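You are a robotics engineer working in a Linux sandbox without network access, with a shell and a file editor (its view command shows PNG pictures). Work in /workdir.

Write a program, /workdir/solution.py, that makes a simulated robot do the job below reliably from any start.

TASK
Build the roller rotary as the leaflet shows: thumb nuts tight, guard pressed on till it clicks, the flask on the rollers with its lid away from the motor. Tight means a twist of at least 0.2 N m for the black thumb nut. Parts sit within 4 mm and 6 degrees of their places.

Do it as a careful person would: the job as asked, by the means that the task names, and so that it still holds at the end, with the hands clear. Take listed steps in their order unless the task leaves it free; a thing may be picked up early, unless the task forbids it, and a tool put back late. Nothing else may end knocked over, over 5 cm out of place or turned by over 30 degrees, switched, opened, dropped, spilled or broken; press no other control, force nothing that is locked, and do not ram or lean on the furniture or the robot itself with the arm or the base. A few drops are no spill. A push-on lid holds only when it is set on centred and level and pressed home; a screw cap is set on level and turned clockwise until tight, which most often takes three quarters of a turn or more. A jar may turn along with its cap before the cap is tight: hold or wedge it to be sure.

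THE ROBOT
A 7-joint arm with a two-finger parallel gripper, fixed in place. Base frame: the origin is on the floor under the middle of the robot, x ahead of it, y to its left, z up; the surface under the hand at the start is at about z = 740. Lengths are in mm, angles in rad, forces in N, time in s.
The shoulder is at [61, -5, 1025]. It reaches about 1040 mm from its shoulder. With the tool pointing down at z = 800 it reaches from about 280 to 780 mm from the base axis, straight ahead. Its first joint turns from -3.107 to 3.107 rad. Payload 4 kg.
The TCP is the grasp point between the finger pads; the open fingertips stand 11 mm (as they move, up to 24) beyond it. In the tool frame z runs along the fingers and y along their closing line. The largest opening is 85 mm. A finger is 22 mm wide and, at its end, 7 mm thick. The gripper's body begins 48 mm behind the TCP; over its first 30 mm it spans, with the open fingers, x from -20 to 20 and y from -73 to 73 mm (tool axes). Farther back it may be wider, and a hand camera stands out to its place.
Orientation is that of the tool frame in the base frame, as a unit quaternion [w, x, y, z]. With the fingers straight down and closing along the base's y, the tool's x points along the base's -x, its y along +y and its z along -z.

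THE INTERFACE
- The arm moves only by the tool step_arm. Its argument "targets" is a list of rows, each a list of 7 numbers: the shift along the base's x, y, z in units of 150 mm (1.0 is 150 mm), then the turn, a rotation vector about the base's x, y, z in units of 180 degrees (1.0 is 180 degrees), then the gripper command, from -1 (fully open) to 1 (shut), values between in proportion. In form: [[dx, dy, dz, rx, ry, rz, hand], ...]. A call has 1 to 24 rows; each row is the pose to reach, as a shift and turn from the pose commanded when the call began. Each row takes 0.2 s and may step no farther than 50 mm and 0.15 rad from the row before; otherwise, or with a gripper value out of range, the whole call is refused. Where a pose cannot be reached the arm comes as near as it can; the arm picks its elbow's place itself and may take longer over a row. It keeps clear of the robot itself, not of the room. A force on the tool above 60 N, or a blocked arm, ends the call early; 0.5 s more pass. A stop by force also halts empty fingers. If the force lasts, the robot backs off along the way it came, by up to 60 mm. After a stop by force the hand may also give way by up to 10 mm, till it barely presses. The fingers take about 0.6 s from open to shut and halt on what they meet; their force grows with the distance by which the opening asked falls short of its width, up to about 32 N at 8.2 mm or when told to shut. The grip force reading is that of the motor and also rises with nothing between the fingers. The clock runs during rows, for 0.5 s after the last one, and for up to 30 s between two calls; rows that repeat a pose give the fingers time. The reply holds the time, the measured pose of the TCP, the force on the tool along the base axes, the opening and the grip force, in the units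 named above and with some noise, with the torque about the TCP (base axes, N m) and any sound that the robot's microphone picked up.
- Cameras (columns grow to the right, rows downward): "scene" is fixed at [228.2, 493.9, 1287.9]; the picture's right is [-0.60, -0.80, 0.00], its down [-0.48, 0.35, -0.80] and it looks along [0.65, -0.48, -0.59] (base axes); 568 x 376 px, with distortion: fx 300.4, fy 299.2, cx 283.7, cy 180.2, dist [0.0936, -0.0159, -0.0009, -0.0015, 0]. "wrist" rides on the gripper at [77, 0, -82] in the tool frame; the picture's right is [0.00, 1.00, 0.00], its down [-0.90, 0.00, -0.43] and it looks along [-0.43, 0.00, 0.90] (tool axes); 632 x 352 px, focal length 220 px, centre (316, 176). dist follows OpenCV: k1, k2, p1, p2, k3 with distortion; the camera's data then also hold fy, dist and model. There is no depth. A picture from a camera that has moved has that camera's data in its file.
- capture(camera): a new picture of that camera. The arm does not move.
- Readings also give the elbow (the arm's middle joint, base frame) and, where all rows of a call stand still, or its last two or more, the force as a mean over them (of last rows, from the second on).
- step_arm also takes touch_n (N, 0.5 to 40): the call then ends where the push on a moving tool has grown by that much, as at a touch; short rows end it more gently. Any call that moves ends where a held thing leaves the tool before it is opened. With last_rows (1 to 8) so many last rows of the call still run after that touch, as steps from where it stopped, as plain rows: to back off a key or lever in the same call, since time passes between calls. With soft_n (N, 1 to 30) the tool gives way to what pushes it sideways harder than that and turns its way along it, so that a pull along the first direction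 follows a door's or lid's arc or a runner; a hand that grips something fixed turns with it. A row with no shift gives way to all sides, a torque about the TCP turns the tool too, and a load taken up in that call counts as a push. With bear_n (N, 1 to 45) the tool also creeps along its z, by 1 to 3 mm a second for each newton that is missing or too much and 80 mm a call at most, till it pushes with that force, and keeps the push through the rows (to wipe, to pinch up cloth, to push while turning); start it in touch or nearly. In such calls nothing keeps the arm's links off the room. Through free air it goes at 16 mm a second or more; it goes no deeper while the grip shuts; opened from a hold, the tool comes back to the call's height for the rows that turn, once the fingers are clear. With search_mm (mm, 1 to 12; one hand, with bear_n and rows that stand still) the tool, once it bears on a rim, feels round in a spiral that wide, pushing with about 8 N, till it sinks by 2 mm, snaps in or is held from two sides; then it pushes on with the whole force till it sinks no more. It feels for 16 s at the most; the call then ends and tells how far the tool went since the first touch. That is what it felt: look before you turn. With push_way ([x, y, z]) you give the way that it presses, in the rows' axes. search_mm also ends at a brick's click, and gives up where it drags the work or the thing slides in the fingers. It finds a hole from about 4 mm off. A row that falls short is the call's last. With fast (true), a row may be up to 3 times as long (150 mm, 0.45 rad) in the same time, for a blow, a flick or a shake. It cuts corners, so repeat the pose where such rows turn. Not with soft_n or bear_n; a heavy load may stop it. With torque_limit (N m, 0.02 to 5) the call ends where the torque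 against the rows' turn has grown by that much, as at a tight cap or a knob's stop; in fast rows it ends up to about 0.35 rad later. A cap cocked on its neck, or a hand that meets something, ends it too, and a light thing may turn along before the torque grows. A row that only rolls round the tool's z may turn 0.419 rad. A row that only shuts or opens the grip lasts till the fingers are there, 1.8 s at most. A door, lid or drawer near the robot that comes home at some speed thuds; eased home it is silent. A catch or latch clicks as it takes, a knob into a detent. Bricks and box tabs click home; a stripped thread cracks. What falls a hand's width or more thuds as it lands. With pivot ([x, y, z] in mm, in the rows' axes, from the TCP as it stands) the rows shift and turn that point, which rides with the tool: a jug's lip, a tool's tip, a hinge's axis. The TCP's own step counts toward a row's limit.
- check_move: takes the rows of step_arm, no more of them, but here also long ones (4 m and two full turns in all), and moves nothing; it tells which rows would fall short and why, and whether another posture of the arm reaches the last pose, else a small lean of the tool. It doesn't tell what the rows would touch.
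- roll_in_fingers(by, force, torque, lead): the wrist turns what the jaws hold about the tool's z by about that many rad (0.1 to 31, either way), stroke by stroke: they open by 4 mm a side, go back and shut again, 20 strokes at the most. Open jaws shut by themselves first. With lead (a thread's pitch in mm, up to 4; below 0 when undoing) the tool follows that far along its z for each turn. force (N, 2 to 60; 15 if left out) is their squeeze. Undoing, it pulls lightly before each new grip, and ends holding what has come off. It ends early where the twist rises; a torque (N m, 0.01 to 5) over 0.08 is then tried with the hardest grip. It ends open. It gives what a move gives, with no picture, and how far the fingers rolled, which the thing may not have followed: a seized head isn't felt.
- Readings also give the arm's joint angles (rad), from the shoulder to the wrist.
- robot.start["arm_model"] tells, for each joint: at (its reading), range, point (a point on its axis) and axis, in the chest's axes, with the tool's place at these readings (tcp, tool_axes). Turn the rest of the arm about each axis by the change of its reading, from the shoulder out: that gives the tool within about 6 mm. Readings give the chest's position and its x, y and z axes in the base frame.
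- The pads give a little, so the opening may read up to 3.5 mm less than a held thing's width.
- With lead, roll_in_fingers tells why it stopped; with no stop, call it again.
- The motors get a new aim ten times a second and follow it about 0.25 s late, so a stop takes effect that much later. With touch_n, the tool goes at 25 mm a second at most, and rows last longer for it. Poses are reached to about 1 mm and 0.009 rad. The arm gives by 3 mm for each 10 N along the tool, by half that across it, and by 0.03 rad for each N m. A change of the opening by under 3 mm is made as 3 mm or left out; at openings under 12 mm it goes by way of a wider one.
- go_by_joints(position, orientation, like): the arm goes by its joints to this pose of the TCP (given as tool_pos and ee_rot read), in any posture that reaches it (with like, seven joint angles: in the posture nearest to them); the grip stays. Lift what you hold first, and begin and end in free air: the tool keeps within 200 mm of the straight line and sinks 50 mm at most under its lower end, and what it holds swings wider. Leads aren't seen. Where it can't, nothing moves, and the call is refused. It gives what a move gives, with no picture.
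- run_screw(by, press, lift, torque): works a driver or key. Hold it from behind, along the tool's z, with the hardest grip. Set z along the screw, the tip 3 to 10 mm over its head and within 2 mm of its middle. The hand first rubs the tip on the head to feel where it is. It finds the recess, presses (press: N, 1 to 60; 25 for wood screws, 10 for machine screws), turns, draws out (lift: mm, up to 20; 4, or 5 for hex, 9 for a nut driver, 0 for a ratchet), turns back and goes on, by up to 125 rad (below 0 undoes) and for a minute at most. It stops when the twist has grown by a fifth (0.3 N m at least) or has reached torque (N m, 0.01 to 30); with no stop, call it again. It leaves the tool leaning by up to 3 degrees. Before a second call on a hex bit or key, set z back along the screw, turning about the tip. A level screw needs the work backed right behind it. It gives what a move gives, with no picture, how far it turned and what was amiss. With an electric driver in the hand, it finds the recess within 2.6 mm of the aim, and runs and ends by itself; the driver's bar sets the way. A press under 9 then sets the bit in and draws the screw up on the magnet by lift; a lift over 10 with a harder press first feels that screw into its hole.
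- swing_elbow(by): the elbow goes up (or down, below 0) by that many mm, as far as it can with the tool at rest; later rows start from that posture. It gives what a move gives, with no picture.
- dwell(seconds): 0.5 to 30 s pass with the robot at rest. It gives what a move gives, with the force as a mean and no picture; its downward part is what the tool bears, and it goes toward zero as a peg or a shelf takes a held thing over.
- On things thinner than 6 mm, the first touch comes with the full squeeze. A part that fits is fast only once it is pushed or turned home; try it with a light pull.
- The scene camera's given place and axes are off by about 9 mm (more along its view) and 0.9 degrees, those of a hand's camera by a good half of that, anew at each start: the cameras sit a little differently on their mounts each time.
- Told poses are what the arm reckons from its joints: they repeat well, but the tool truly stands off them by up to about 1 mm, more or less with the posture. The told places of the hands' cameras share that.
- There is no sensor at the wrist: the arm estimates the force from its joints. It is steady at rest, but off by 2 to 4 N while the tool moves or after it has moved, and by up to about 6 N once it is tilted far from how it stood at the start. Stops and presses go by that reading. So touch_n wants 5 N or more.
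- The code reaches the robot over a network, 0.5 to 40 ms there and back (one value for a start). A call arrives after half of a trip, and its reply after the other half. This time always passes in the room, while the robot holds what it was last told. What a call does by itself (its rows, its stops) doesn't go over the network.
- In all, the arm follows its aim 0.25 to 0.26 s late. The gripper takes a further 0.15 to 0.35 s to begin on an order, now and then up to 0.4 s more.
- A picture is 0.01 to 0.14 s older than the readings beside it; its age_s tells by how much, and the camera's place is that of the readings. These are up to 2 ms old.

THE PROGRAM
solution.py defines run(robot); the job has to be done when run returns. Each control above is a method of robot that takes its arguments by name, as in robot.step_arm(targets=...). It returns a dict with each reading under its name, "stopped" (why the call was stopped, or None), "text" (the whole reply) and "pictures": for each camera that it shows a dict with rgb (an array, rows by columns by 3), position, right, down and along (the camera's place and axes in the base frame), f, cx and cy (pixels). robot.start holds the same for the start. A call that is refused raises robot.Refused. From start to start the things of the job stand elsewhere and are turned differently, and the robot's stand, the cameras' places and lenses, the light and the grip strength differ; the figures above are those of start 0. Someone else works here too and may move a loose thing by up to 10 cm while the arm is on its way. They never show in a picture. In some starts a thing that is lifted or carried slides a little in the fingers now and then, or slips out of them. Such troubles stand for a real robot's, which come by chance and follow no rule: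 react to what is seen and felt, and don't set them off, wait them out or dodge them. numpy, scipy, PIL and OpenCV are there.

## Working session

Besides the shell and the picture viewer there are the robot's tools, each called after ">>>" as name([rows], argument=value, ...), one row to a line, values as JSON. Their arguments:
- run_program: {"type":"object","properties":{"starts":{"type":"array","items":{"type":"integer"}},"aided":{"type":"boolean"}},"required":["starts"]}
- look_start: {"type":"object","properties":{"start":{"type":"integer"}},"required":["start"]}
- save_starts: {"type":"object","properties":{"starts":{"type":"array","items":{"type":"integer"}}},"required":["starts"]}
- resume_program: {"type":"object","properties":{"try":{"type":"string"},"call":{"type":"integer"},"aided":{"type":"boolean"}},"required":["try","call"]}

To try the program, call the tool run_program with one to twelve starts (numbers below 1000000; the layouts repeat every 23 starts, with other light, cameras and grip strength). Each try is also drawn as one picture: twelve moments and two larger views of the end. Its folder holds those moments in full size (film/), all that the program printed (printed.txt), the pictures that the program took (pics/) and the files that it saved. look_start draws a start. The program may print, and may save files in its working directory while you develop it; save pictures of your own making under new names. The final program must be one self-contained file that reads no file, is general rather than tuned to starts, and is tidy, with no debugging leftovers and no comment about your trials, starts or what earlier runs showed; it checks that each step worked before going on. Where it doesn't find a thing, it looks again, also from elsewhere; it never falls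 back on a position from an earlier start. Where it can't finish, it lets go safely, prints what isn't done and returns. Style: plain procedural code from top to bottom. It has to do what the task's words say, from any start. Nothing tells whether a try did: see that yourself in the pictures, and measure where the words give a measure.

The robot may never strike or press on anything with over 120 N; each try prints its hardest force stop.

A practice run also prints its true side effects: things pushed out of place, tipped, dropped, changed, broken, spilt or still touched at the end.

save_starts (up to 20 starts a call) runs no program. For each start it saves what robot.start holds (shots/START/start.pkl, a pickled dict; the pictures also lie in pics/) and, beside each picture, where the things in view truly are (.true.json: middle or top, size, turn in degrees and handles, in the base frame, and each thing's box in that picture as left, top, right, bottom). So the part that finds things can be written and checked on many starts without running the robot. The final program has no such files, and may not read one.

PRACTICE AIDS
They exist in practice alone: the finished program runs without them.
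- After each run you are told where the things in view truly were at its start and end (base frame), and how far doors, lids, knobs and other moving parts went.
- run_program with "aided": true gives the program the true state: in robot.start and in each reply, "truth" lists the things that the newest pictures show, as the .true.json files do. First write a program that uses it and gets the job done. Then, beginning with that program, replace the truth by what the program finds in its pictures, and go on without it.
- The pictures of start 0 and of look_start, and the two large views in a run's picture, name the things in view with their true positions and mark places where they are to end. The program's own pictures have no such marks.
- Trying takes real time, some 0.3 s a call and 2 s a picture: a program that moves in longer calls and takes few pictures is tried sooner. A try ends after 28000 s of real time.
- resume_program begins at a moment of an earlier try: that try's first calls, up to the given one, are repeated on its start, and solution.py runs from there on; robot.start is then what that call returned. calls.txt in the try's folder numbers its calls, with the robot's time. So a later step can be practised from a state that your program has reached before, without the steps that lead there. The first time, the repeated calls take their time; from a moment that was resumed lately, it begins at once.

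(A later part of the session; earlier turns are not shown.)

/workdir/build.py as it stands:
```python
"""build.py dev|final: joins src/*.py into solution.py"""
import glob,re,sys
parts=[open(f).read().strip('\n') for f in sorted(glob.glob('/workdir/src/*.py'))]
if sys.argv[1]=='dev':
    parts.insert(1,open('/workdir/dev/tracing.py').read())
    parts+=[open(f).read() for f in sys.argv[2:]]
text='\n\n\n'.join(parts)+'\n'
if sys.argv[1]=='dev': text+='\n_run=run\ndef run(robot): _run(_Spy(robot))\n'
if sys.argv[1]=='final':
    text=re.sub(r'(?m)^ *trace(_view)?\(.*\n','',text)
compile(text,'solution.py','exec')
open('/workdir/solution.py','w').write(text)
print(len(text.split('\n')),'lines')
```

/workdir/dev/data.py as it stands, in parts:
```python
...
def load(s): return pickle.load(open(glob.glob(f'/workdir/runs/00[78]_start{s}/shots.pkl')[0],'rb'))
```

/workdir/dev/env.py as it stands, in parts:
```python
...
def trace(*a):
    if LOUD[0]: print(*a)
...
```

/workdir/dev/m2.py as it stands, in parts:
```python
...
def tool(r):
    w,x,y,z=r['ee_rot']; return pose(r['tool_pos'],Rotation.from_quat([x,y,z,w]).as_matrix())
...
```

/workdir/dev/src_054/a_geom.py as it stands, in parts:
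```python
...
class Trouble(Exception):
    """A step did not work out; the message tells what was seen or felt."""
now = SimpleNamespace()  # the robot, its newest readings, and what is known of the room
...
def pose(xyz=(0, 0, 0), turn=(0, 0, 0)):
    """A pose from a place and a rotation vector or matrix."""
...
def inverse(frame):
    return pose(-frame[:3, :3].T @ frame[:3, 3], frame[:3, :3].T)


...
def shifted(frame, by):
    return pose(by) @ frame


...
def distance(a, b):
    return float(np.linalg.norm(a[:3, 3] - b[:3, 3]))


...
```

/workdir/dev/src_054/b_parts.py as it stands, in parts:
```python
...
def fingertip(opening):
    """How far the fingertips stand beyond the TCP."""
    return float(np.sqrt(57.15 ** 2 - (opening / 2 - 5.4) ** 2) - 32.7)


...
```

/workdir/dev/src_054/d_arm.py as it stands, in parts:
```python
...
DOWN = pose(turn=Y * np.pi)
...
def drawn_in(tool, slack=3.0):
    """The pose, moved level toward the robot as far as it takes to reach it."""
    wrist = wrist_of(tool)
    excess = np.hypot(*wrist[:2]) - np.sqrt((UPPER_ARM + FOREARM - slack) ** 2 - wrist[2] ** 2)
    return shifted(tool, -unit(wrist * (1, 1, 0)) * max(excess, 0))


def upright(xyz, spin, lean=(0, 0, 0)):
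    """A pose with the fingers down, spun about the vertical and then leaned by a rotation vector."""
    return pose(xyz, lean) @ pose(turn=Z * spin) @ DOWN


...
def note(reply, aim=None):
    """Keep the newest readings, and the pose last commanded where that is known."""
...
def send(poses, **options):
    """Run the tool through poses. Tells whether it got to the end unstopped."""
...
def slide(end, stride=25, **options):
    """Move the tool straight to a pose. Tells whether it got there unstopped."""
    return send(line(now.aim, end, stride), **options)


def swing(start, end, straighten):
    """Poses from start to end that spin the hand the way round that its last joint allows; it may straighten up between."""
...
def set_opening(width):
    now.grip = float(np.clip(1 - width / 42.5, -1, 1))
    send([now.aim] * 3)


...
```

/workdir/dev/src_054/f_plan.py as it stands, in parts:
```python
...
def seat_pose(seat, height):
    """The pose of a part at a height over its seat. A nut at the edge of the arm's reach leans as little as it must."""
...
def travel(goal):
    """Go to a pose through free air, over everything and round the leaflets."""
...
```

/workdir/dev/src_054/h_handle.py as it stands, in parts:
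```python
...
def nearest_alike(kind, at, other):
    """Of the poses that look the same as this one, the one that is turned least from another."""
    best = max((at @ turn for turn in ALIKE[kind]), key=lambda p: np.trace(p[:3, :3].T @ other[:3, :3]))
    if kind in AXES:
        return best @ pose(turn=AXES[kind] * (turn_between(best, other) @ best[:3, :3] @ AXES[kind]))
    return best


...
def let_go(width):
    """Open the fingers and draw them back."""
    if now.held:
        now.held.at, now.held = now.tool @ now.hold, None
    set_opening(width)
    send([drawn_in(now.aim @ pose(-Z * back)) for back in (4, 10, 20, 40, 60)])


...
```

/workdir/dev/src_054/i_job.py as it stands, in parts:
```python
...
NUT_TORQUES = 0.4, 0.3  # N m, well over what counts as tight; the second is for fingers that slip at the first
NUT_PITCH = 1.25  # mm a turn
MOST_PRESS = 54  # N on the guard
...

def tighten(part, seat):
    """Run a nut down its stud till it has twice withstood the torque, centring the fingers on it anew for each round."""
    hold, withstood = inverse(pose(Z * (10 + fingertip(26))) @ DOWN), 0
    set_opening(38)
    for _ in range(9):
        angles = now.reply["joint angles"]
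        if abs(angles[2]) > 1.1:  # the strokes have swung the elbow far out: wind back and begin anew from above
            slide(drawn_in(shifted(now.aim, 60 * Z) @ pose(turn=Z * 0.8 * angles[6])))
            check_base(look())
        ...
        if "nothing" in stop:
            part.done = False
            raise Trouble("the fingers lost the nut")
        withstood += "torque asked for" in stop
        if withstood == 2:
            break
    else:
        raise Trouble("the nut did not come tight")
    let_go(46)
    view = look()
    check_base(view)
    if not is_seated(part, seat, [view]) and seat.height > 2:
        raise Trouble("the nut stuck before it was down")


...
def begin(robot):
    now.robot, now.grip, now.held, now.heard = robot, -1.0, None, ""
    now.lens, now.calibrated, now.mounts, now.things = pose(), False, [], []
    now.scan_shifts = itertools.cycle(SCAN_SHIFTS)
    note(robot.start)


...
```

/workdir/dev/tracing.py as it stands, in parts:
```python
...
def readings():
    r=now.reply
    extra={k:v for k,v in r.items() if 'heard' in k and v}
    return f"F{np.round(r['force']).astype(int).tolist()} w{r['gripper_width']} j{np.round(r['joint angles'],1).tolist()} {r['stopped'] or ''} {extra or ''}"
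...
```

```bash
cd /workdir && cp dev/final_054.py solution.py; cat dev/rolls.py; ls runs/*/log.txt | wc -l; for f in $(ls -t runs/*/log.txt | head -40); do if grep -q " roll " $f; then echo $f; grep " roll \| pull " $f | cut -c1-150 | head -22; fi; done | head -120
```

```text
import glob,re,sys
import numpy as np
np.set_printoptions(suppress=True,precision=2,linewidth=170)
R=[]
for f in sorted(glob.glob(sys.argv[1])):
    j=None; t=0; last=2.4
    for l in open(f):
        m=re.search(r' j(\[.*?\])',l)
        if m:
            q=eval(m[1]); tt=int(l[1:].split('|')[0])
            if '] roll' in l:
                a=l.split(); tot=float(a[2]); d=tot-last if tot>=last else tot-2.4; last=tot
                R.append((j[2],j[6],q[2],q[6],d,int(a[3]),tt-t,'torque' in l))
            j=q; t=tt
R=np.array(R); print(len(R))
for lo in np.arange(-3.2,3.2,.4):
    k=(R[:,1]>=lo)&(R[:,1]<lo+.4)
    if k.any():
        d=np.abs(R[k,2])-np.abs(R[k,0]); f=k&(R[:,7]==0)
        print(f'j7 {lo:4.1f} n{k.sum():4d} dj3 mean{d.mean():5.2f} max{d.max():5.2f} |j3|max{np.abs(R[k,2]).max():4.1f} j7 after',np.percentile(R[k,3],[0,50,100]),'per stroke',np.percentile(R[f,4]/R[f,5],[0,50,100]) if f.any() else '')
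print(R[np.argsort(-np.abs(R[:,2]))[:14]])
114
runs/053_start253/log.txt
[536|194] roll 0.29 2 F[-1, 0, 2] w38.4 j[0.3, 0.8, 0.0, 1.4, -0.0, 1.0, -0.4] the twist at the wrist rose to the torque asked for 
[548|218] roll 0.29 2 F[-1, -1, 0] w38.4 j[0.3, 0.8, 0.0, 1.4, -0.0, 1.0, -0.4] the twist at the wrist rose to the torque asked for 
runs/052_start253/log.txt
[564|150] roll -0.01 2 F[-2, -1, 1] w38.4 j[0.4, 0.8, 0.1, 1.4, -0.1, 1.0, -0.4] the twist at the wrist rose to the torque asked for 
[592|200] roll -0.64 4 F[-1, -1, 1] w38.4 j[0.4, 0.8, 0.1, 1.4, -0.1, 1.0, -0.4] the twist at the wrist rose to the torque asked for 
runs/051_start253/log.txt
[538|191] roll 0.29 2 F[-1, -2, 2] w38.4 j[0.3, 0.7, 0.0, 1.4, -0.0, 1.0, -0.4] the twist at the wrist rose to the torque asked for 
[564|243] roll 0.10 4 F[-1, 0, 1] w38.4 j[0.5, 0.8, 0.3, 1.4, -0.2, 1.0, -1.3] the twist at the wrist rose to the torque asked for 
runs/040_start246/log.txt
[252|223] pull 0.10 F[4, 1, -4] w25.2 j[0.7, 0.8, 0.7, 1.5, -0.6, 1.0, -2.0]  
[314|332] roll 16.01 5 F[0, 0, -1] w38.4 j[0.8, 0.8, 0.8, 1.5, -0.7, 1.1, -3.0]  
[387|457] roll 31.72 6 F[0, -1, 1] w38.4 j[0.8, 0.8, 0.8, 1.5, -0.6, 1.1, -3.0]  
[461|590] roll 41.18 8 F[2, -1, -1] w38.4 j[0.4, 0.7, 0.1, 1.5, -0.1, 0.9, -0.5] the twist at the wrist rose to the torque asked for 
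[474|617] roll 41.20 2 F[0, 0, 1] w38.4 j[0.4, 0.7, 0.1, 1.5, -0.1, 0.9, -0.5] the twist at the wrist rose to the torque asked for 
[495|649] pull 0.00 F[4, 1, -3] w26.0 j[0.5, 0.9, 0.6, 1.1, -0.5, 1.2, -2.1]  
[558|768] roll 15.67 5 F[1, -1, 0] w38.4 j[0.6, 1.0, 0.7, 1.1, -0.6, 1.2, -2.8]  
[631|921] roll 31.37 6 F[-1, -1, 1] w38.4 j[0.6, 0.9, 0.7, 1.1, -0.6, 1.2, -2.8]  
[681|1022] roll 37.88 5 F[1, -1, 1] w38.4 j[0.3, 0.9, 0.1, 1.1, -0.1, 1.1, -0.6] the twist at the wrist rose to the torque asked for 
[709|1086] roll 40.33 4 F[1, -1, 0] w38.4 j[0.2, 0.9, -0.0, 1.1, 0.0, 1.1, -0.2] the twist at the wrist rose to the torque asked for 
[730|1119] pull 0.00 F[6, 1, -4] w25.5 j[0.4, 0.7, 0.6, 1.6, -0.5, 1.0, -2.0]  
[794|1249] roll 16.19 5 F[0, -2, 0] w38.4 j[0.5, 0.8, 0.9, 1.6, -0.7, 1.1, -3.0]  
[854|1377] roll 28.75 5 F[1, -2, 0] w38.4 j[0.5, 0.8, 0.9, 1.6, -0.7, 1.1, -3.0]  
[922|1524] roll 38.60 6 F[0, -1, 1] w38.4 j[0.5, 0.8, 0.9, 1.6, -0.7, 1.1, -3.0]  
[968|1600] roll 41.60 5 F[-1, -1, 1] w38.4 j[0.1, 0.7, 0.2, 1.6, -0.1, 0.9, -0.5] the twist at the wrist rose to the torque asked for 
[983|1626] roll 42.11 2 F[0, 0, -1] w38.4 j[0.2, 0.7, 0.3, 1.6, -0.3, 0.9, -0.9] the twist at the wrist rose to the torque asked for 
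[1006|1654] pull 0.00 F[3, 2, -3] w25.2 j[0.3, 0.9, 0.6, 1.2, -0.5, 1.2, -2.0]  
[1068|1754] roll 15.84 5 F[0, 0, 1] w38.4 j[0.3, 0.9, 0.8, 1.2, -0.6, 1.2, -2.8]  
[1141|1871] roll 31.55 6 F[0, 0, 0] w38.4 j[0.3, 0.9, 0.8, 1.2, -0.6, 1.2, -2.9]  
[1216|2016] roll 44.11 6 F[1, -1, 1] w37.5 j[0.3, 0.9, 0.8, 1.2, -0.6, 1.2, -2.8]  
[1239|2056] roll 44.48 2 F[0, -1, -1] w38.4 j[0.0, 0.8, 0.1, 1.2, -0.1, 1.1, -0.5] the twist at the wrist rose to the torque asked for 
[1291|2162] roll 50.64 7 F[0, 0, -1] w38.4 j[0.0, 0.8, 0.1, 1.2, -0.1, 1.1, -0.5] the twist at the wrist rose to the torque asked for 
runs/040_start243/log.txt
[374|369] pull 0.00 F[3, 2, -6] w25.9 j[0.8, 0.9, 0.8, 1.4, -0.6, 1.1, -2.0]  
[437|448] roll 15.84 5 F[-1, 0, -1] w38.9 j[0.8, 0.8, 0.8, 1.4, -0.6, 1.1, -2.9]  
[497|517] roll 28.41 5 F[1, 1, -1] w38.5 j[0.7, 0.8, 0.8, 1.4, -0.6, 1.1, -2.9]  
[563|610] roll 37.93 6 F[0, 1, -1] w38.1 j[0.3, 0.8, 0.0, 1.4, -0.0, 1.0, -0.4] the twist at the wrist rose to the torque asked for 
[576|632] roll 37.95 2 F[0, 1, -2] w38.5 j[0.4, 0.8, 0.0, 1.4, -0.0, 1.0, -0.4] the twist at the wrist rose to the torque asked for 
[598|660] pull 0.00 F[-3, -2, -2] w25.5 j[0.5, 0.9, 0.5, 1.1, -0.4, 1.2, -2.1]  
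[661|771] roll 15.67 5 F[0, 1, -1] w38.5 j[0.5, 1.0, 0.6, 1.1, -0.5, 1.2, -2.8]  
[734|905] roll 31.37 6 F[0, 1, 0] w38.1 j[0.5, 1.0, 0.6, 1.1, -0.5, 1.2, -2.8]  
[784|1004] roll 37.88 5 F[-1, 1, -1] w38.5 j[0.3, 0.9, 0.0, 1.1, -0.0, 1.2, -0.4] the twist at the wrist rose to the torque asked for 
[797|1032] roll 37.90 2 F[2, 0, -2] w38.5 j[0.3, 0.9, 0.0, 1.1, -0.0, 1.2, -0.4] the twist at the wrist rose to the torque asked for 
[842|1079] pull 0.00 F[-3, -1, -4] w25.9 j[0.5, 0.7, 0.7, 1.7, -0.5, 0.9, -2.0]  
[905|1174] roll 16.19 5 F[-1, -1, -2] w38.9 j[0.6, 0.8, 1.0, 1.7, -0.7, 1.0, -3.1]  
[977|1287] roll 31.90 6 F[-1, 0, -2] w38.9 j[0.6, 0.8, 1.0, 1.7, -0.7, 1.1, -3.0]  
[1019|1361] roll 37.76 4 F[0, 0, -2] w39.2 j[0.5, 0.7, 0.8, 1.7, -0.6, 0.9, -2.3] the twist at the wrist rose to the torque asked for 
[1031|1383] roll 37.78 2 F[0, 1, -2] w38.1 j[0.5, 0.7, 0.8, 1.7, -0.6, 1.0, -2.3] the twist at the wrist rose to the torque asked for 
[1055|1412] pull 0.00 F[4, 0, -6] w25.2 j[0.4, 0.8, 0.7, 1.4, -0.6, 1.1, -2.0]  
[1118|1513] roll 15.84 5 F[0, 0, 0] w38.1 j[0.4, 0.9, 0.8, 1.4, -0.7, 1.1, -2.8]  
[1191|1621] roll 31.55 6 F[1, 0, 0] w38.1 j[0.4, 0.9, 0.8, 1.4, -0.7, 1.1, -2.8]  
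[1241|1697] roll 37.85 5 F[-2, 1, -2] w38.1 j[0.0, 0.8, 0.1, 1.4, -0.1, 1.0, -0.3] the twist at the wrist rose to the torque asked for 
[1254|1719] roll 37.87 2 F[-1, 0, -1] w38.1 j[0.1, 0.8, 0.1, 1.4, -0.1, 1.0, -0.4] the twist at the wrist rose to the torque asked for 
runs/034_start217/log.txt
[286|283] pull 0.00 F[7, 0, -5] w25.2 j[0.0, 1.1, 0.4, 0.7, -0.3, 1.4, -2.2]  
[349|371] roll 15.67 5 F[-1, 3, -2] w38.5 j[0.1, 1.1, 0.5, 0.7, -0.4, 1.4, -2.8]  
[409|453] roll 28.23 5 F[1, 2, -1] w38.5 j[0.1, 1.1, 0.5, 0.7, -0.4, 1.4, -2.8]  
[472|551] roll 37.88 6 F[0, 1, -1] w38.5 j[-0.0, 1.1, 0.0, 0.6, -0.0, 1.4, -0.2] the twist at the wrist rose to the torque asked for 
[486|576] roll 38.42 2 F[1, 2, 0] w38.5 j[-0.1, 1.1, -0.0, 0.6, 0.0, 1.4, 0.2] the twist at the wrist rose to the torque asked for 
[508|611] pull 0.00 F[4, 0, -5] w25.2 j[0.2, 0.9, 0.5, 1.2, -0.4, 1.2, -2.0]  
[570|740] roll 15.84 5 F[1, 2, -3] w38.5 j[0.3, 0.9, 0.7, 1.2, -0.6, 1.2, -2.8]  
[643|883] roll 31.55 6 F[0, 0, -3] w38.5 j[0.3, 0.9, 0.7, 1.2, -0.6, 1.2, -2.8]  
[693|977] roll 38.04 5 F[1, 1, -1] w38.5 j[-0.0, 0.9, 0.1, 1.2, -0.1, 1.1, -0.3] the twist at the wrist rose to the torque asked for 
[750|1111] roll 42.04 7 F[1, 2, -1] w38.5 j[-0.2, 0.9, -0.4, 1.2, 0.4, 1.1, 1.4] the twist at the wrist rose to the torque asked for 
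[774|1148] pull 0.00 F[2, 3, -2] w25.2 j[0.2, 1.2, 0.2, 0.3, -0.2, 1.5, -2.5]  
[849|1310] roll 18.28 6 F[0, 3, -2] w38.5 j[0.2, 1.2, 0.2, 0.3, -0.2, 1.5, -2.7]  
[909|1435] roll 30.85 5 F[1, 1, 0] w38.5 j[0.2, 1.3, 0.2, 0.3, -0.2, 1.6, -2.7]  
[960|1542] roll 37.81 5 F[1, 1, 0] w38.5 j[0.1, 1.3, -0.1, 0.3, 0.1, 1.5, 0.5] the twist at the wrist rose to the torque asked for 
[973|1567] roll 37.83 2 F[-1, 2, 0] w38.5 j[0.1, 1.3, -0.1, 0.3, 0.1, 1.6, 0.5] the twist at the wrist rose to the torque asked for 
[996|1607] pull 0.00 F[4, 1, -4] w25.2 j[0.4, 1.0, 0.5, 0.9, -0.4, 1.3, -2.1]  
[1058|1753] roll 15.67 5 F[1, 1, -1] w38.5 j[0.4, 1.0, 0.6, 0.9, -0.5, 1.3, -2.8]  
[1130|1908] roll 31.37 6 F[0, 1, -1] w38.5 j[0.4, 1.0, 0.6, 0.9, -0.5, 1.3, -2.8]  
[1180|2008] roll 37.88 5 F[-1, 3, 0] w38.5 j[0.2, 1.0, 0.0, 0.9, -0.0, 1.3, -0.4] the twist at the wrist rose to the torque asked for 
[1193|2034] roll 37.90 2 F[-1, 1, -2] w38.5 j[0.2, 1.0, 0.0, 0.9, -0.0, 1.2, -0.4] the twist at the wrist rose to the torque asked for 
runs/034_start221/log.txt
[266|271] pull 0.00 F[7, 2, -4] w25.9 j[0.5, 0.9, 0.5, 1.0, -0.4, 1.2, -2.2]  
[329|384] roll 15.67 5 F[1, 1, 0] w38.5 j[0.5, 1.0, 0.6, 1.0, -0.5, 1.3, -2.8]  
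[402|516] roll 31.37 6 F[0, 1, -1] w38.5 j[0.5, 1.0, 0.6, 1.1, -0.5, 1.3, -2.8]  
[452|615] roll 37.88 5 F[1, 0, 0] w38.1 j[0.3, 0.9, 0.1, 1.0, -0.1, 1.2, -0.6] the twist at the wrist rose to the torque asked for 
[464|642] roll 37.90 2 F[0, 0, -2] w38.1 j[0.3, 0.9, 0.1, 1.0, -0.1, 1.2, -0.6] the twist at the wrist rose to the torque asked for 
[486|677] pull 0.00 F[5, 1, -5] w25.2 j[0.3, 1.2, 0.2, 0.4, -0.2, 1.5, -2.3]  
[561|805] roll 18.46 6 F[0, 0, -1] w38.1 j[0.3, 1.2, 0.3, 0.3, -0.3, 1.6, -2.7]  
[634|930] roll 34.16 6 F[0, 1, -2] w38.1 j[0.3, 1.2, 0.3, 0.4, -0.3, 1.6, -2.7]  
[673|997] roll 37.97 4 F[0, 0, -2] w38.1 j[0.2, 1.2, -0.1, 0.4, 0.1, 1.5, 0.7] the twist at the wrist rose to the torque asked for 
[685|1024] roll 37.99 2 F[1, 1, -1] w38.1 j[0.2, 1.2, -0.1, 0.4, 0.1, 1.5, 0.6] the twist at the wrist rose to the torque asked for 
[727|1076] pull 0.00 F[7, 1, -6] w25.2 j[0.3, 0.9, 0.6, 1.2, -0.5, 1.2, -2.1]  
[789|1194] roll 15.84 5 F[1, 0, -1] w38.1 j[0.3, 0.9, 0.7, 1.2, -0.6, 1.2, -2.9]  
[849|1311] roll 28.41 5 F[0, 1, -1] w38.1 j[0.3, 0.9, 0.7, 1.2, -0.6, 1.2, -2.9]  
[912|1431] roll 37.85 6 F[0, 0, -1] w38.1 j[0.0, 0.9, 0.0, 1.2, -0.0, 1.1, -0.3] the twist at the wrist rose to the torque asked for 
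[925|1454] roll 37.86 2 F[1, 0, -1] w38.5 j[0.0, 0.9, 0.1, 1.2, -0.1, 1.1, -0.4] the twist at the wrist rose to the torque asked for 
[948|1481] pull 0.10 F[7, 0, -5] w25.5 j[0.1, 1.1, 0.4, 0.6, -0.3, 1.4, -2.3]  
[1010|1583] roll 15.49 5 F[0, 0, -1] w38.5 j[0.1, 1.1, 0.4, 0.6, -0.4, 1.4, -2.8]  
[1083|1717] roll 31.20 6 F[1, 1, 0] w38.5 j[0.1, 1.1, 0.5, 0.6, -0.4, 1.4, -2.8]  
[1133|1814] roll 37.71 5 F[0, 1, -2] w38.1 j[0.0, 1.1, 0.0, 0.6, -0.0, 1.4, -0.3] the twist at the wrist rose to the torque asked for 
[1145|1840] roll 37.73 2 F[0, 1, -1] w38.1 j[0.0, 1.1, 0.1, 0.6, -0.0, 1.4, -0.4] the twist at the wrist rose to the torque asked for 
runs/034_start222/log.txt
[256|257] pull 0.00 F[0, -1, -4] w25.1 j[0.5, 1.0, 0.5, 1.0, -0.5, 1.3, -2.2]  
[332|372] roll 18.81 6 F[0, 1, -1] w38.4 j[0.6, 1.0, 0.6, 1.0, -0.5, 1.3, -2.9]  
[404|483] roll 34.34 6 F[0, 0, 1] w38.4 j[0.6, 1.0, 0.6, 1.0, -0.5, 1.3, -2.7]  
[442|548] roll 37.71 4 F[-1, 1, 0] w38.4 j[0.3, 1.0, 0.0, 1.0, -0.0, 1.2, -0.5] the twist at the wrist rose to the torque asked for 
[454|571] roll 37.74 2 F[-1, 1, 0] w38.4 j[0.3, 1.0, 0.1, 1.0, -0.0, 1.2, -0.5] the twist at the wrist rose to the torque asked for 
[497|615] pull 0.00 F[4, 0, -1] w25.5 j[0.3, 1.3, 0.2, 0.3, -0.2, 1.6, -2.4]  
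[572|744] roll 18.46 6 F[0, 0, 0] w38.4 j[0.3, 1.3, 0.2, 0.3, -0.2, 1.6, -2.7]  
[645|870] roll 34.16 6 F[-1, 1, 0] w38.4 j[0.3, 1.3, 0.3, 0.3, -0.2, 1.6, -2.7]  
[683|929] roll 37.53 4 F[-1, 2, 0] w38.4 j[0.3, 1.3, 0.0, 0.3, -0.0, 1.6, -0.3] the twist at the wrist rose to the torque asked for 
[695|950] roll 37.55 2 F[-1, 0, 0] w38.4 j[0.3, 1.3, 0.0, 0.3, -0.0, 1.6, -0.4] the twist at the wrist rose to the torque asked for 
[718|977] pull 0.00 F[2, -1, -3] w25.8 j[0.3, 0.9, 0.6, 1.2, -0.5, 1.2, -2.2]  
[781|1077] roll 15.67 5 F[0, 1, 0] w38.8 j[0.4, 0.9, 0.7, 1.2, -0.6, 1.2, -2.8]  
[841|1175] roll 28.23 5 F[0, 1, -1] w38.8 j[0.4, 0.9, 0.7, 1.2, -0.6, 1.2, -2.8]  
[906|1295] roll 37.88 6 F[-1, 1, -1] w39.1 j[0.2, 0.9, 0.2, 1.2, -0.1, 1.1, -0.7] the twist at the wrist rose to the torque asked for 
[957|1398] roll 43.70 6 F[0, 1, -2] w38.4 j[0.1, 0.9, 0.0, 1.2, -0.0, 1.1, -0.3] the twist at the wrist rose to the torque asked for 
[978|1423] pull 0.00 F[-1, -1, -3] w25.8 j[0.2, 1.1, 0.4, 0.6, -0.3, 1.5, -2.4]  
[1041|1525] roll 15.31 5 F[0, 2, -1] w38.8 j[0.2, 1.1, 0.4, 0.6, -0.4, 1.4, -2.7]  
[1114|1655] roll 31.02 6 F[0, 1, -1] w38.8 j[0.2, 1.1, 0.4, 0.6, -0.4, 1.4, -2.7]  
[1166|1760] roll 37.99 5 F[0, 1, 0] w39.1 j[0.0, 1.1, -0.1, 0.6, 0.1, 1.4, 0.4] the twist at the wrist rose to the torque asked for 
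[1178|1789] roll 38.00 2 F[0, 1, 0] w38.4 j[0.0, 1.1, -0.1, 0.6, 0.1, 1.4, 0.3] the twist at the wrist rose to the torque asked for 
runs/034_start223/log.txt
[251|254] pull 0.00 F[4, 0, -3] w25.2 j[0.7, 0.8, 0.7, 1.5, -0.6, 1.1, -2.0]  
[314|359] roll 16.01 5 F[0, -2, 0] w38.4 j[0.8, 0.8, 0.8, 1.5, -0.7, 1.1, -3.0]  
[388|481] roll 31.72 6 F[0, 0, 0] w38.4 j[0.8, 0.8, 0.8, 1.5, -0.7, 1.1, -3.0]  
```

```bash
cd /workdir && python - <<'E'
import glob,collections
import numpy as np
rows=[]
for f in sorted(glob.glob('runs/0[345][0-9]_start2*/calls.txt')):
    L=[l.split() for l in open(f)]
    L=[l for l in L if len(l)>=4 and l[2]=='s']
    if len(L)<200: continue
    d=[(int(b[0]),float(b[1])-float(a[1])) for a,b in zip(L,L[1:]) if b[3].startswith('roll')]
    print(f[5:17],' '.join(('| ' if i and d[i][0]-d[i-1][0]>14 else '~ ' if i and d[i][0]-d[i-1][0]>2 else '')+f'{x:.0f}' for i,(n,x) in enumerate(d)))
E
```

```text
030_start212 60 72 40 12 | 60 72 50 55 | 60 72 49 61 12 | 60 72 49 69
030_start213 72 72 36 56 | 60 72 57 59 | 59 72 49 11 | 60 59 53 12
030_start214 60 60 62 22 40 | 59 72 51 12 | 60 60 63 68 | 60 59 65 12
030_start215 60 72 58 26 | 60 59 65 54 | 60 59 62 13 | 59 72 50 13
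030_start216 60 72 40 16 | 60 72 40 12 | 60 72 40 11 | 60 72 77 63 50
030_start217 59 72 54 11 | 60 72 56 30 | 59 72 50 16 | 60 73 50 13
030_start218 60 59 53 14 | 60 73 50 35 | 60 72 49 59 | 59 72 49 22
030_start219 60 73 49 12 | 60 72 50 12 | 60 73 40 12 | 60 72 50 12
030_start220 60 72 40 12 | 60 72 50 78 12 | 60 72 41 48 | 60 72 49 56
030_start221 59 72 49 12 | 60 72 51 11 | 72 72 36 12
030_start222 60 72 50 12 | 72 72 37 12 | 72 72 36 12 | 60 60 64 12
030_start223 60 73 40 12 | 60 72 49 12 | 60 72 40 11 | 59 72 49 12
031_start217 73 59 49 14 | 60 60 68 77 12 59 | 59 74 50 12 | 72 72 46 13
031_start221 73 73 36 11 | 60 72 50 12 | 60 72 58 29 | 59 72 51 12
031_start222 59 72 49 32 | 72 60 51 12 | 59 72 51 29 | 60 73 50 12
031_start223 60 72 40 35
032_start221 59 72 49 12 | 60 72 51 11 | 72 72 36 12
033_start222 60 72 50 12 | 72 72 37 12 | 72 72 36 12 | 60 60 64 12
034_start217 60 59 62 14 | 59 72 49 57 | 72 59 50 11 | 59 72 50 12
034_start221 60 72 49 12 | 72 72 38 12 | 59 59 62 12 | 59 72 49 12
034_start222 72 71 36 12 | 72 72 37 11 | 60 60 64 50 | 60 72 51 12
034_start223 60 73 40 32 | 60 72 50 12 | 61 72 39 12 | 60 72 49 60
038_start224 72 59 50 12 | 59 59 62 12 | 73 72 36 11 | 72 72 36 11
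038_start225 60 72 63 56 | 60 73 51 12 | 60 72 40 16 | 60 72 77 12 14
038_start226 60 72 40 61 12 | 60 72 50 52 | 61 73 39 24 | 60 72 49 64 12
038_start227 59 72 50 12 | 61 73 49 24 | 59 60 62 12 | 73 72 36 12
038_start228 59 72 57 60 | 60 72 50 11 | 61 73 49 14 | 72 60 51 12
038_start229 60 72 49 12 | 60 73 50 22 | 60 72 49 12 | 60 59 53 32
038_start230 60 73 62 12 | 59 60 63 11 | 60 72 40 12 | 60 74 50 11
038_start231 60 72 49 73 | 72 72 53 27 | 60 59 53 63 44 | 72 72 36 41
038_start232 60 72 49 38 | 60 72 49 12 | 60 60 63 40 | 59 72 49 32
038_start233 60 59 62 14 | 60 72 50 12 | 61 72 49 64 | 60 59 63 56
038_start234 59 72 50 12 | 60 72 60 50 | 60 72 49 16 | 59 72 49 12
038_start235 60 72 40 67 58 | 61 72 49 12 | 60 72 61 13 | 60 72 49 11
039_start236 72 72 35 11 | 60 72 48 11 | 59 59 63 12 | 60 73 61 12 11
039_start237 60 72 65 11 | 72 72 36 12 | 60 72 48 12 | 60 72 49 12
039_start238 60 72 49 27 | 59 72 51 12 | 60 74 50 12 | 60 59 63 11
039_start239 61 72 39 12 | 60 72 40 12 | 61 72 40 11 | 59 72 49 12
039_start240 72 72 37 12 | 59 72 49 25 | 59 72 51 12 | 72 72 36 12
039_start241 61 72 40 31 | 60 59 63 27 | 60 72 62 13 | 60 72 49 32
039_start242 61 72 49 11 | 60 73 50 12 | 60 72 40 12 | 59 72 49 23
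039_start243 60 72 59 12 | 60 72 51 11 | 60 60 53 12 | 59 72 49 12
039_start244 59 72 50 28 | 59 72 50 12 | 60 72 49 56 | 60 72 49 14
039_start245 59 60 63 73 12 | 60 74 51 41 | 60 73 50 12 | 72 74 37 25
039_start246 60 72 41 12 | 59 72 50 23 | 60 72 40 12 | 60 72 50 22
040_start243 60 59 66 12 | 60 72 50 12 | 60 72 41 11 | 59 73 49 12
040_start246 59 72 73 12 | 60 72 49 27 | 60 59 67 46 14 | 59 72 75 22 51
041_start243 60 72 59 12 | 60 72 51 11 | 60 60 53 12 | 59 72 49 12
042_start243 60 72 59 12 | 60 72 51 11 | 60 60 53 12 | 59 72 49 12
043_start243 60 72 59 12 | 60 72 51 11 | 60 60 53 12 | 59 72 49 12
044_start246 60 72 41 12 | 59 72 50 23 | 60 72 40 12 | 60 72 50 22
045_start246 60 72 41 12 | 59 72 50 23 | 60 72 40 12 | 60 72 50 22
046_start247 60 74 51 12 | 59 72 49 12 | 72 59 50 12 | 72 72 35 16
046_start248 60 60 55 11 | 60 72 49 12 | 60 73 40 12 | 60 59 62 12
046_start249 61 73 39 12 | 60 59 53 12 | 60 73 39 12 | 59 72 50 12
046_start250 59 73 50 12 | 61 72 49 11 | 72 72 36 12 | 60 60 64 11
046_start251 60 72 60 13 52 | 72 72 48 13 | 59 72 50 48 | 60 72 51 13
046_start252 59 72 50 11 | 60 72 49 11 | 72 73 36 11 | 60 74 40 12
046_start253 60 72 65 18
046_start254 60 72 76 12 | 72 72 49 47 | 60 72 49 31 | 72 72 36 14
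046_start255 60 73 49 11 | 59 72 50 40 | 60 72 49 12 | 72 73 36 11
046_start256 60 60 53 12 | 60 73 57 31 | 60 72 49 12 | 60 59 69 37
046_start257 59 72 60 11 | 60 73 51 12 | 59 72 49 12 | 59 59 63 12
046_start258 61 72 50 25 | 59 72 49 55 | 60 72 48 66 | 60 72 50 12
054_start259 59 72 49 35 | 60 72 41 47 | 60 72 49 12 | 60 72 49 36
054_start260 60 72 48 23 | 59 72 51 12 | 60 59 62 11 | 59 72 50 12
054_start261 60 60 62 13 | 72 59 52 14 | 60 72 64 28 | 59 72 50 12
054_start262 60 72 39 31 | 60 73 39 12 | 60 72 48 72 11 | 59 72 48 38
054_start263 59 59 64 12 | 60 72 49 11 | 59 60 65 11 | 72 72 36 12
054_start264 60 73 40 12 | 60 72 50 11 | 61 59 63 38 | 60 59 63 12
054_start265 60 72 49 27 | 60 72 49 12 | 60 72 41 49 | 60 60 63 12
054_start266 60 72 49 12 | 60 72 63 34 14 | 61 59 67 23 63 | 60 60 62 22 52
054_start267 60 72 50 14 | 72 59 51 12 | 60 72 49 11 | 72 72 36 13
054_start268 72 72 36 12 | 60 73 51 12 | 72 73 37 12 | 60 71 51 12
054_start269 60 72 40 56 | 59 72 50 12 | 60 72 49 11 | 60 72 66 12
054_start270 72 72 37 28 | 59 72 49 27 | 72 72 36 36 | 72 60 63 12 82 14
055_start271 60 72 49 61 | 60 73 58 44 | 60 72 71 ~ 34 11 | 60 72 49 75
055_start272 62 73 40 12 | 60 59 64 12 | 61 59 53 12 | 60 73 49 12
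055_start273 60 59 64 12 | 60 59 62 12 | 73 59 51 12 | 59 72 51 23
055_start274 60 72 49 25 | 59 72 51 12 | 60 72 49 27 | 72 73 37 12
055_start275 73 72 36 28 | 60 72 74 12 | 72 73 37 38 | 61 72 60 24
055_start276 60 59 53 12 | 60 72 50 12 | 60 72 48 31 | 60 72 50 12
055_start277 61 73 40 12 | 60 73 49 28 | 60 72 40 12 | 59 72 50 12
055_start278 60 72 49 42 | 73 59 49 12 | 60 72 49 12 | 59 72 49 23
055_start279 61 72 41 12 | 60 72 49 12 | 60 60 54 12 | 60 72 49 25
055_start280 59 72 50 12 | 60 74 51 12 | 61 72 50 56 | 60 72 50 12
055_start281 60 72 40 24 | 59 72 49 44 | 60 72 49 11 | 60 72 57 27
056_start271 60 72 49 61 | 60 73 58 44
057_start271 60 72 49 61 | 60 73 58 44 | 60 72
058_start271 60 72 49 61 | 60 73 58 44 | 60 72 71
```

```bash
cd /workdir && cat > dev/exp_n4.py <<'E'
def run(robot):
    begin(robot); now.grip=1-38/42.5
    print([j['range'] for j in robot.start['arm_model']['joints']] if 'arm_model' in robot.start else '')
    def show(tag):
        r=now.reply
        print(tag,round(r['t']),r.get('fingers rolled'),r.get('strokes'),now.tool[:3,3],readings())
    def truth():
        r=robot.capture(camera="scene")
        print('  ',[(x['name'][-4:],x['centre'],x['yaw']) for x in r['truth'] if x['name']=='rotary base' or 'nut' in x['name'] and x['centre'][2]>800 and x['centre'][1]<0])
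    home=now.tool[:3,3].copy()
    def back(j):
        a=now.reply['joint angles']
        t=now.tool@pose(turn=Z*0); t[:2,3]=home[:2]
        turn=(a[6]-j)*1.2
        send([t@pose(turn=Z*k) for k in np.linspace(0,turn,6)]); show('back')
    note(robot.roll_in_fingers(by=31,force=20,lead=1.25)); show('down'); truth()
    for k in range(5):
        if now.reply['joint angles'][6]<-0.3: back(0.5)
        note(robot.roll_in_fingers(by=2,force=20,torque=0.4,lead=1.25)); show('tight'); truth()
E
python build.py dev dev/exp_n4.py; python - <<'E'
import pickle,glob
d=pickle.load(open(sorted(glob.glob('/workdir/shots/*/start.pkl'))[0],'rb'))
print(str(d['arm_model'])[:1200])
E
```

```text
1833 lines
{'at': [0.23667, 0.21328, 0.48014, 1.45683, -0.09861, 1.4954, -2.89986], 'range': [[-3.05433, 3.05433], [-2.19911, 2.19911], [-3.05433, 3.05433], [0.03491, 2.53073], [-3.05433, 3.05433], [-2.04204, 2.04204], [-3.05433, 3.05433]], 'point': [[60.0, 0.0, -128.4], [61.3, -5.2, 0.0], [106.0, -1.0, 205.6], [150.8, 15.6, 410.6], [354.1, -27.9, 394.3], [456.7, -53.0, 386.3], [456.8, -52.8, 218.8]], 'axis': [[0.0, 0.0, 1.0], [-0.2345, 0.9721, 0.0], [-0.2058, -0.0496, -0.9773], [0.2308, 0.9681, -0.0978], [-0.9682, 0.2385, 0.0753], [0.2392, 0.971, 0.0004], [-0.0002, -0.0004, 1.0]], 'slides': [False, False, False, False, False, False, False], 'tcp': [456.8, -52.7, 76.8], 'tool_axes': [[-1.0, -0.0002, -0.0002], [-0.0002, 1.0, 0.0004], [0.0002, 0.0004, -1.0]]}
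```

>>> resume_program(try="055_start271", call=283, aided=true)

```text
start 271: the program crashed; ended at 1069 s after 0 calls; force stops 0; side effects: none; picture: runs/059_start271/film.png
truly, at the start (base frame, mm): rotary base middle [603.0, 45.0, 780.0], turned -95.0 degrees; drive motor middle [517.0, -184.0, 761.0], turned -97.0 degrees; bearing block middle [699.0, -141.0, 765.0], turned 165.0 degrees; keeper bar middle [623.0, -305.0, 745.0], turned 127.0 degrees; bearing block middle [699.0, -215.0, 765.0], turned -170.0 degrees; keeper bar middle [392.0, -123.0, 745.0], turned 116.0 degrees; blue roller middle [577.0, 394.0, 765.0], turned -94.0 degrees; blue roller middle [639.0, 389.0, 765.0], turned -94.0 degrees; steel flask middle [433.0, 300.0, 767.0], turned -52.0 degrees; black thumb nut middle [486.0, -50.0, 750.0], turned 40.0 degrees; black thumb nut middle [727.0, 48.0, 750.0], turned -100.0 degrees; black thumb nut middle [489.0, -102.0, 750.0], turned 10.0 degrees; black thumb nut middle [731.0, 131.0, 750.0], turned -43.0 degrees; wheel guard middle [419.0, -322.0, 751.0], turned -124.0 degrees; brown gift box lid flap middle [623.0, -520.0, 741.0], turned to 0.0 degrees (shut 90.0, open 0.0)
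truly, at the end (base frame, mm): rotary base middle [603.0, 45.0, 780.0], turned -95.0 degrees; drive motor middle [611.0, 141.0, 773.0], turned -95.0 degrees; bearing block middle [607.0, 92.0, 777.0], turned 175.0 degrees; keeper bar middle [592.0, -72.0, 807.0], turned 175.0 degrees; bearing block middle [592.0, -71.0, 777.0], turned 175.0 degrees; keeper bar middle [607.0, 91.0, 807.0], turned 175.0 degrees; blue roller middle [622.0, 17.0, 793.0], turned -95.0 degrees; blue roller middle [580.0, 21.0, 793.0], turned -95.0 degrees; steel flask middle [433.0, 300.0, 767.0], turned -52.0 degrees; black thumb nut middle [650.0, 88.0, 822.0], turned 12.0 degrees; black thumb nut middle [550.0, -68.0, 824.0], turned -138.0 degrees; black thumb nut middle [564.0, 95.0, 822.0], turned -2.0 degrees; black thumb nut middle [731.0, 131.0, 750.0], turned -43.0 degrees; wheel guard middle [419.0, -322.0, 751.0], turned -124.0 degrees; rotary leaflet middle [871.0, 81.0, 873.0], turned -90.0 degrees
truly, parts that move: brown gift box lid flap turns from 90 (shut) to 0 (open) degrees: 0 at the start, 0 to 0 on the way, 0 at the end
Traceback (most recent call last):
  File "solution.py", line 1832, in run
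    def run(robot): _run(_Spy(robot))
                    ~~~~^^^^^^^^^^^^^
  File "solution.py", line 1812, in run
    print([j['range'] for j in robot.start['arm_model']['joints']] if 'arm_model' in robot.start else '')
                               ~~~~~~~~~~~~~~~~~~~~~~~~^^^^^^^^^^
KeyError: 'joints'
```

```bash
cd /workdir && sed -i "/arm_model/d" dev/exp_n4.py && python build.py dev dev/exp_n4.py
```

```text
1832 lines
```

>>> resume_program(try="055_start271", call=283, aided=true)

```text
start 271: the program ran to its end; ended at 1182 s after 15 calls; force stops 0; side effects: none; picture: runs/060_start271/film.png
truly, at the start (base frame, mm): rotary base middle [603.0, 45.0, 780.0], turned -95.0 degrees; drive motor middle [517.0, -184.0, 761.0], turned -97.0 degrees; bearing block middle [699.0, -141.0, 765.0], turned 165.0 degrees; keeper bar middle [623.0, -305.0, 745.0], turned 127.0 degrees; bearing block middle [699.0, -215.0, 765.0], turned -170.0 degrees; keeper bar middle [392.0, -123.0, 745.0], turned 116.0 degrees; blue roller middle [577.0, 394.0, 765.0], turned -94.0 degrees; blue roller middle [639.0, 389.0, 765.0], turned -94.0 degrees; steel flask middle [433.0, 300.0, 767.0], turned -52.0 degrees; black thumb nut middle [486.0, -50.0, 750.0], turned 40.0 degrees; black thumb nut middle [727.0, 48.0, 750.0], turned -100.0 degrees; black thumb nut middle [489.0, -102.0, 750.0], turned 10.0 degrees; black thumb nut middle [731.0, 131.0, 750.0], turned -43.0 degrees; wheel guard middle [419.0, -322.0, 751.0], turned -124.0 degrees; brown gift box lid flap middle [623.0, -520.0, 741.0], turned to 0.0 degrees (shut 90.0, open 0.0)
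truly, at the end (base frame, mm): rotary base middle [603.0, 45.0, 780.0], turned -95.0 degrees; drive motor middle [611.0, 141.0, 773.0], turned -95.0 degrees; bearing block middle [607.0, 92.0, 777.0], turned 175.0 degrees; keeper bar middle [592.0, -72.0, 807.0], turned 175.0 degrees; bearing block middle [592.0, -71.0, 777.0], turned 175.0 degrees; keeper bar middle [607.0, 91.0, 807.0], turned 175.0 degrees; blue roller middle [622.0, 17.0, 793.0], turned -95.0 degrees; blue roller middle [580.0, 21.0, 793.0], turned -95.0 degrees; steel flask middle [433.0, 300.0, 767.0], turned -52.0 degrees; black thumb nut middle [650.0, 88.0, 822.0], turned 12.0 degrees; black thumb nut middle [550.0, -68.0, 822.0], turned -135.0 degrees; black thumb nut middle [564.0, 95.0, 822.0], turned -2.0 degrees; black thumb nut middle [731.0, 131.0, 750.0], turned -43.0 degrees; wheel guard middle [419.0, -322.0, 751.0], turned -124.0 degrees; rotary leaflet middle [871.0, 81.0, 873.0], turned -90.0 degrees
truly, parts that move: brown gift box lid flap turns from 90 (shut) to 0 (open) degrees: 0 at the start, 0 to 0 on the way, 0 at the end
down 1117 5.725 5 [549.6 -68.4 847.3] F[1, 0, 1] w38.8 j[0.1, 0.7, 0.4, 1.6, -0.4, 0.9, -1.2] it turns too hard, or the strokes slip, at about 0.52 N m 
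   [('base', [603.0, 45.0, 780.0], -95.0), (' nut', [550.0, -68.0, 822.0], -132.0)]
back 1121 None None [549.1 -68.3 847.2] F[0, -3, 0] w38.8 j[-0.2, 0.7, -0.1, 1.6, 0.1, 0.9, 0.5]  
tight 1133 0.367 2 [549.4 -68.6 847.3] F[2, -1, 1] w39.2 j[-0.1, 0.6, -0.0, 1.6, -0.0, 0.9, 0.1] the twist at the wrist rose to the torque asked for 
   [('base', [603.0, 45.0, 780.0], -95.0), (' nut', [550.0, -68.0, 822.0], -133.0)]
tight 1142 2.007 2 [549.4 -69.  846.4] F[1, -1, 0] w38.5 j[0.2, 0.7, 0.5, 1.6, -0.4, 0.9, -1.5]  
   [('base', [603.0, 45.0, 780.0], -95.0), (' nut', [550.0, -68.0, 822.0], -133.0)]
back 1147 None None [549.3 -68.2 847.1] F[0, 0, 1] w38.5 j[-0.2, 0.7, -0.1, 1.6, 0.1, 0.9, 0.5]  
tight 1155 2.007 2 [549.9 -69.3 846.3] F[0, -1, 1] w38.5 j[0.1, 0.7, 0.4, 1.6, -0.3, 0.9, -1.2]  
   [('base', [603.0, 45.0, 780.0], -95.0), (' nut', [550.0, -68.0, 822.0], -134.0)]
back 1159 None None [549.4 -67.6 846.8] F[0, -3, 0] w38.5 j[-0.2, 0.7, -0.1, 1.6, 0.1, 0.9, 0.5]  
tight 1172 0.367 2 [549.5 -68.  846.8] F[-2, -1, -1] w38.5 j[-0.1, 0.6, 0.0, 1.6, 0.0, 0.9, 0.1] the twist at the wrist rose to the torque asked for 
   [('base', [603.0, 45.0, 780.0], -95.0), (' nut', [550.0, -68.0, 822.0], -134.0)]
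tight 1182 2.007 2 [549.5 -68.1 846.8] F[0, -2, -1] w38.5 j[0.2, 0.7, 0.5, 1.6, -0.4, 0.9, -1.5]  
   [('base', [603.0, 45.0, 780.0], -95.0), (' nut', [550.0, -68.0, 822.0], -135.0)]
```

```bash
cd /workdir && sed -i "s/by=31,force=20,lead=1.25/by=31,force=20,torque=0.08,lead=1.25/; s/by=2,force=20,torque=0.4/by=2,force=60,torque=0.4/; s/range(5)/range(8)/" dev/exp_n4.py && python build.py dev dev/exp_n4.py
```

```text
1832 lines
```

>>> resume_program(try="055_start271", call=283, aided=true)

```text
start 271: the program ran to its end; ended at 1227 s after 23 calls; force stops 0; side effects: none; picture: runs/061_start271/film.png
truly, at the start (base frame, mm): rotary base middle [603.0, 45.0, 780.0], turned -95.0 degrees; drive motor middle [517.0, -184.0, 761.0], turned -97.0 degrees; bearing block middle [699.0, -141.0, 765.0], turned 165.0 degrees; keeper bar middle [623.0, -305.0, 745.0], turned 127.0 degrees; bearing block middle [699.0, -215.0, 765.0], turned -170.0 degrees; keeper bar middle [392.0, -123.0, 745.0], turned 116.0 degrees; blue roller middle [577.0, 394.0, 765.0], turned -94.0 degrees; blue roller middle [639.0, 389.0, 765.0], turned -94.0 degrees; steel flask middle [433.0, 300.0, 767.0], turned -52.0 degrees; black thumb nut middle [486.0, -50.0, 750.0], turned 40.0 degrees; black thumb nut middle [727.0, 48.0, 750.0], turned -100.0 degrees; black thumb nut middle [489.0, -102.0, 750.0], turned 10.0 degrees; black thumb nut middle [731.0, 131.0, 750.0], turned -43.0 degrees; wheel guard middle [419.0, -322.0, 751.0], turned -124.0 degrees; brown gift box lid flap middle [623.0, -520.0, 741.0], turned to 0.0 degrees (shut 90.0, open 0.0)
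truly, at the end (base frame, mm): rotary base middle [603.0, 45.0, 780.0], turned -95.0 degrees; drive motor middle [611.0, 141.0, 773.0], turned -95.0 degrees; bearing block middle [607.0, 92.0, 777.0], turned 175.0 degrees; keeper bar middle [592.0, -72.0, 807.0], turned 175.0 degrees; bearing block middle [592.0, -71.0, 777.0], turned 175.0 degrees; keeper bar middle [607.0, 91.0, 807.0], turned 175.0 degrees; blue roller middle [622.0, 17.0, 793.0], turned -95.0 degrees; blue roller middle [580.0, 21.0, 793.0], turned -95.0 degrees; steel flask middle [433.0, 300.0, 767.0], turned -52.0 degrees; black thumb nut middle [650.0, 88.0, 822.0], turned 12.0 degrees; black thumb nut middle [550.0, -68.0, 822.0], turned -136.0 degrees; black thumb nut middle [564.0, 95.0, 822.0], turned -2.0 degrees; black thumb nut middle [731.0, 131.0, 750.0], turned -43.0 degrees; wheel guard middle [419.0, -322.0, 751.0], turned -124.0 degrees; rotary leaflet middle [871.0, 81.0, 873.0], turned -90.0 degrees
truly, parts that move: brown gift box lid flap turns from 90 (shut) to 0 (open) degrees: 0 at the start, 0 to 0 on the way, 0 at the end
down 1108 5.603 4 [549.5 -68.2 846.2] F[1, -1, 0] w38.5 j[0.2, 0.7, 0.6, 1.7, -0.4, 0.9, -1.6] the twist at the wrist rose to the torque asked for 
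   [('base', [603.0, 45.0, 780.0], -95.0), (' nut', [550.0, -68.0, 822.0], -107.0)]
back 1113 None None [549.  -68.6 846.5] F[0, 0, 0] w38.5 j[-0.2, 0.7, -0.1, 1.6, 0.1, 0.9, 0.5]  
tight 1129 0.855 2 [549.3 -68.1 846.5] F[0, -2, 0] w38.5 j[-0.2, 0.6, -0.0, 1.6, 0.0, 0.9, 0.1] the twist at the wrist rose to the torque asked for 
   [('base', [603.0, 45.0, 780.0], -95.0), (' nut', [550.0, -68.0, 822.0], -133.0)]
tight 1139 2.007 2 [549.3 -68.3 846.5] F[1, -1, -1] w38.5 j[0.2, 0.7, 0.5, 1.7, -0.4, 0.9, -1.5]  
   [('base', [603.0, 45.0, 780.0], -95.0), (' nut', [550.0, -68.0, 822.0], -133.0)]
back 1144 None None [549.5 -68.4 846.3] F[0, 0, -1] w38.5 j[-0.2, 0.6, -0.1, 1.6, 0.1, 0.8, 0.5]  
tight 1158 0.367 2 [549.2 -68.  846.4] F[0, 0, -1] w38.5 j[-0.1, 0.6, 0.0, 1.6, -0.0, 0.9, 0.1] the twist at the wrist rose to the torque asked for 
   [('base', [603.0, 45.0, 780.0], -95.0), (' nut', [550.0, -68.0, 822.0], -134.0)]
tight 1167 2.007 2 [549.3 -68.7 845.6] F[0, -1, 0] w38.5 j[0.2, 0.7, 0.5, 1.6, -0.4, 0.9, -1.5]  
   [('base', [603.0, 45.0, 780.0], -95.0), (' nut', [550.0, -68.0, 822.0], -134.0)]
back 1172 None None [549.5 -68.7 846.1] F[0, -1, 0] w38.5 j[-0.2, 0.7, -0.1, 1.6, 0.1, 0.9, 0.5]  
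tight 1181 2.007 2 [549.5 -67.4 846.2] F[0, 1, 0] w38.5 j[0.1, 0.7, 0.4, 1.6, -0.3, 0.9, -1.2]  
   [('base', [603.0, 45.0, 780.0], -95.0), (' nut', [550.0, -68.0, 822.0], -135.0)]
back 1184 None None [549.5 -69.  845.7] F[-1, 0, -2] w38.5 j[-0.2, 0.7, -0.1, 1.6, 0.1, 0.8, 0.5]  
tight 1199 0.367 2 [548.9 -68.  845.6] F[2, 0, -1] w38.5 j[-0.1, 0.6, 0.0, 1.6, -0.0, 0.9, 0.1] the twist at the wrist rose to the torque asked for 
   [('base', [603.0, 45.0, 780.0], -95.0), (' nut', [550.0, -68.0, 822.0], -135.0)]
tight 1209 2.007 2 [549.4 -68.4 845.7] F[0, 0, 0] w38.5 j[0.2, 0.7, 0.6, 1.6, -0.4, 0.9, -1.5]  
   [('base', [603.0, 45.0, 780.0], -95.0), (' nut', [550.0, -68.0, 822.0], -136.0)]
back 1213 None None [549.4 -68.2 845.3] F[1, -1, 0] w38.5 j[-0.2, 0.7, -0.1, 1.6, 0.1, 0.8, 0.5]  
tight 1227 0.384 2 [549.4 -68.  845.2] F[0, -2, 0] w38.5 j[-0.1, 0.6, 0.0, 1.6, -0.0, 0.8, 0.1] the twist at the wrist rose to the torque asked for 
   [('base', [603.0, 45.0, 780.0], -95.0), (' nut', [550.0, -68.0, 822.0], -136.0)]
```

```bash
cd /workdir && python - <<'E'
import re
p='src/i_job.py'; s=open(p).read()
a=s.index('def tighten(part, seat):'); b=s.index('    let_go(46)')
s=s[:a]+'''def centre_on_nut(seat):
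    """Bring the open fingers round a nut on its stud, with the wrist wound back to the middle of its range."""
    hold = inverse(pose(Z * (10 + fingertip(26))) @ DOWN)
    tool = nearest_alike("nut", seat_pose(seat, max(seat.height, 0)), upright((0, 0, 0), np.pi) @ hold) @ inverse(hold)
    if distance(now.tool, tool) > 25:
        travel(drawn_in(shifted(tool, 35 * Z)))
    else:
        send(swing(now.aim, tool, False))
    trace("centre", (tool - now.tool)[:3, 3], readings())
    slide(tool, 8)


def tighten(part, seat):
    """Run a nut lightly down its stud, then twist it on till it has twice withstood the torque.

    The hard strokes are short: at the end of the wrist's range they would push the base aside.
    """
    withstood, resisted = 0, False
    set_opening(38)
    for _ in range(20):
        centre_on_nut(seat)
        hard = resisted or seat.height <= 0
        by, torque = (1.5, NUT_TORQUES[int(seat.height < -1)]) if hard else (31, SNUG_TORQUE)
        note(now.robot.roll_in_fingers(by=by, force=20, torque=torque, lead=NUT_PITCH))
        seat.height -= now.reply["fingers rolled"] * NUT_PITCH / (2 * np.pi)
        trace("roll", seat.height, now.reply["strokes"], torque, now.reply["fingers rolled"], readings())
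        stop = now.reply["stopped"] or ""
        if "nothing" in stop:
            part.done = False
            raise Trouble("the fingers lost the nut")
        resisted = "torque asked for" in stop
        withstood += hard and resisted
        if withstood == 2:
            break
    else:
        raise Trouble("the nut did not come tight")
'''+s[b:]
s=s.replace('''NUT_PITCH = 1.25''','''SNUG_TORQUE = 0.08  # N m, at which a nut has run down
NUT_PITCH = 1.25''',1)
open(p,'w').write(s)
E
python build.py dev
```

```text
1820 lines
```

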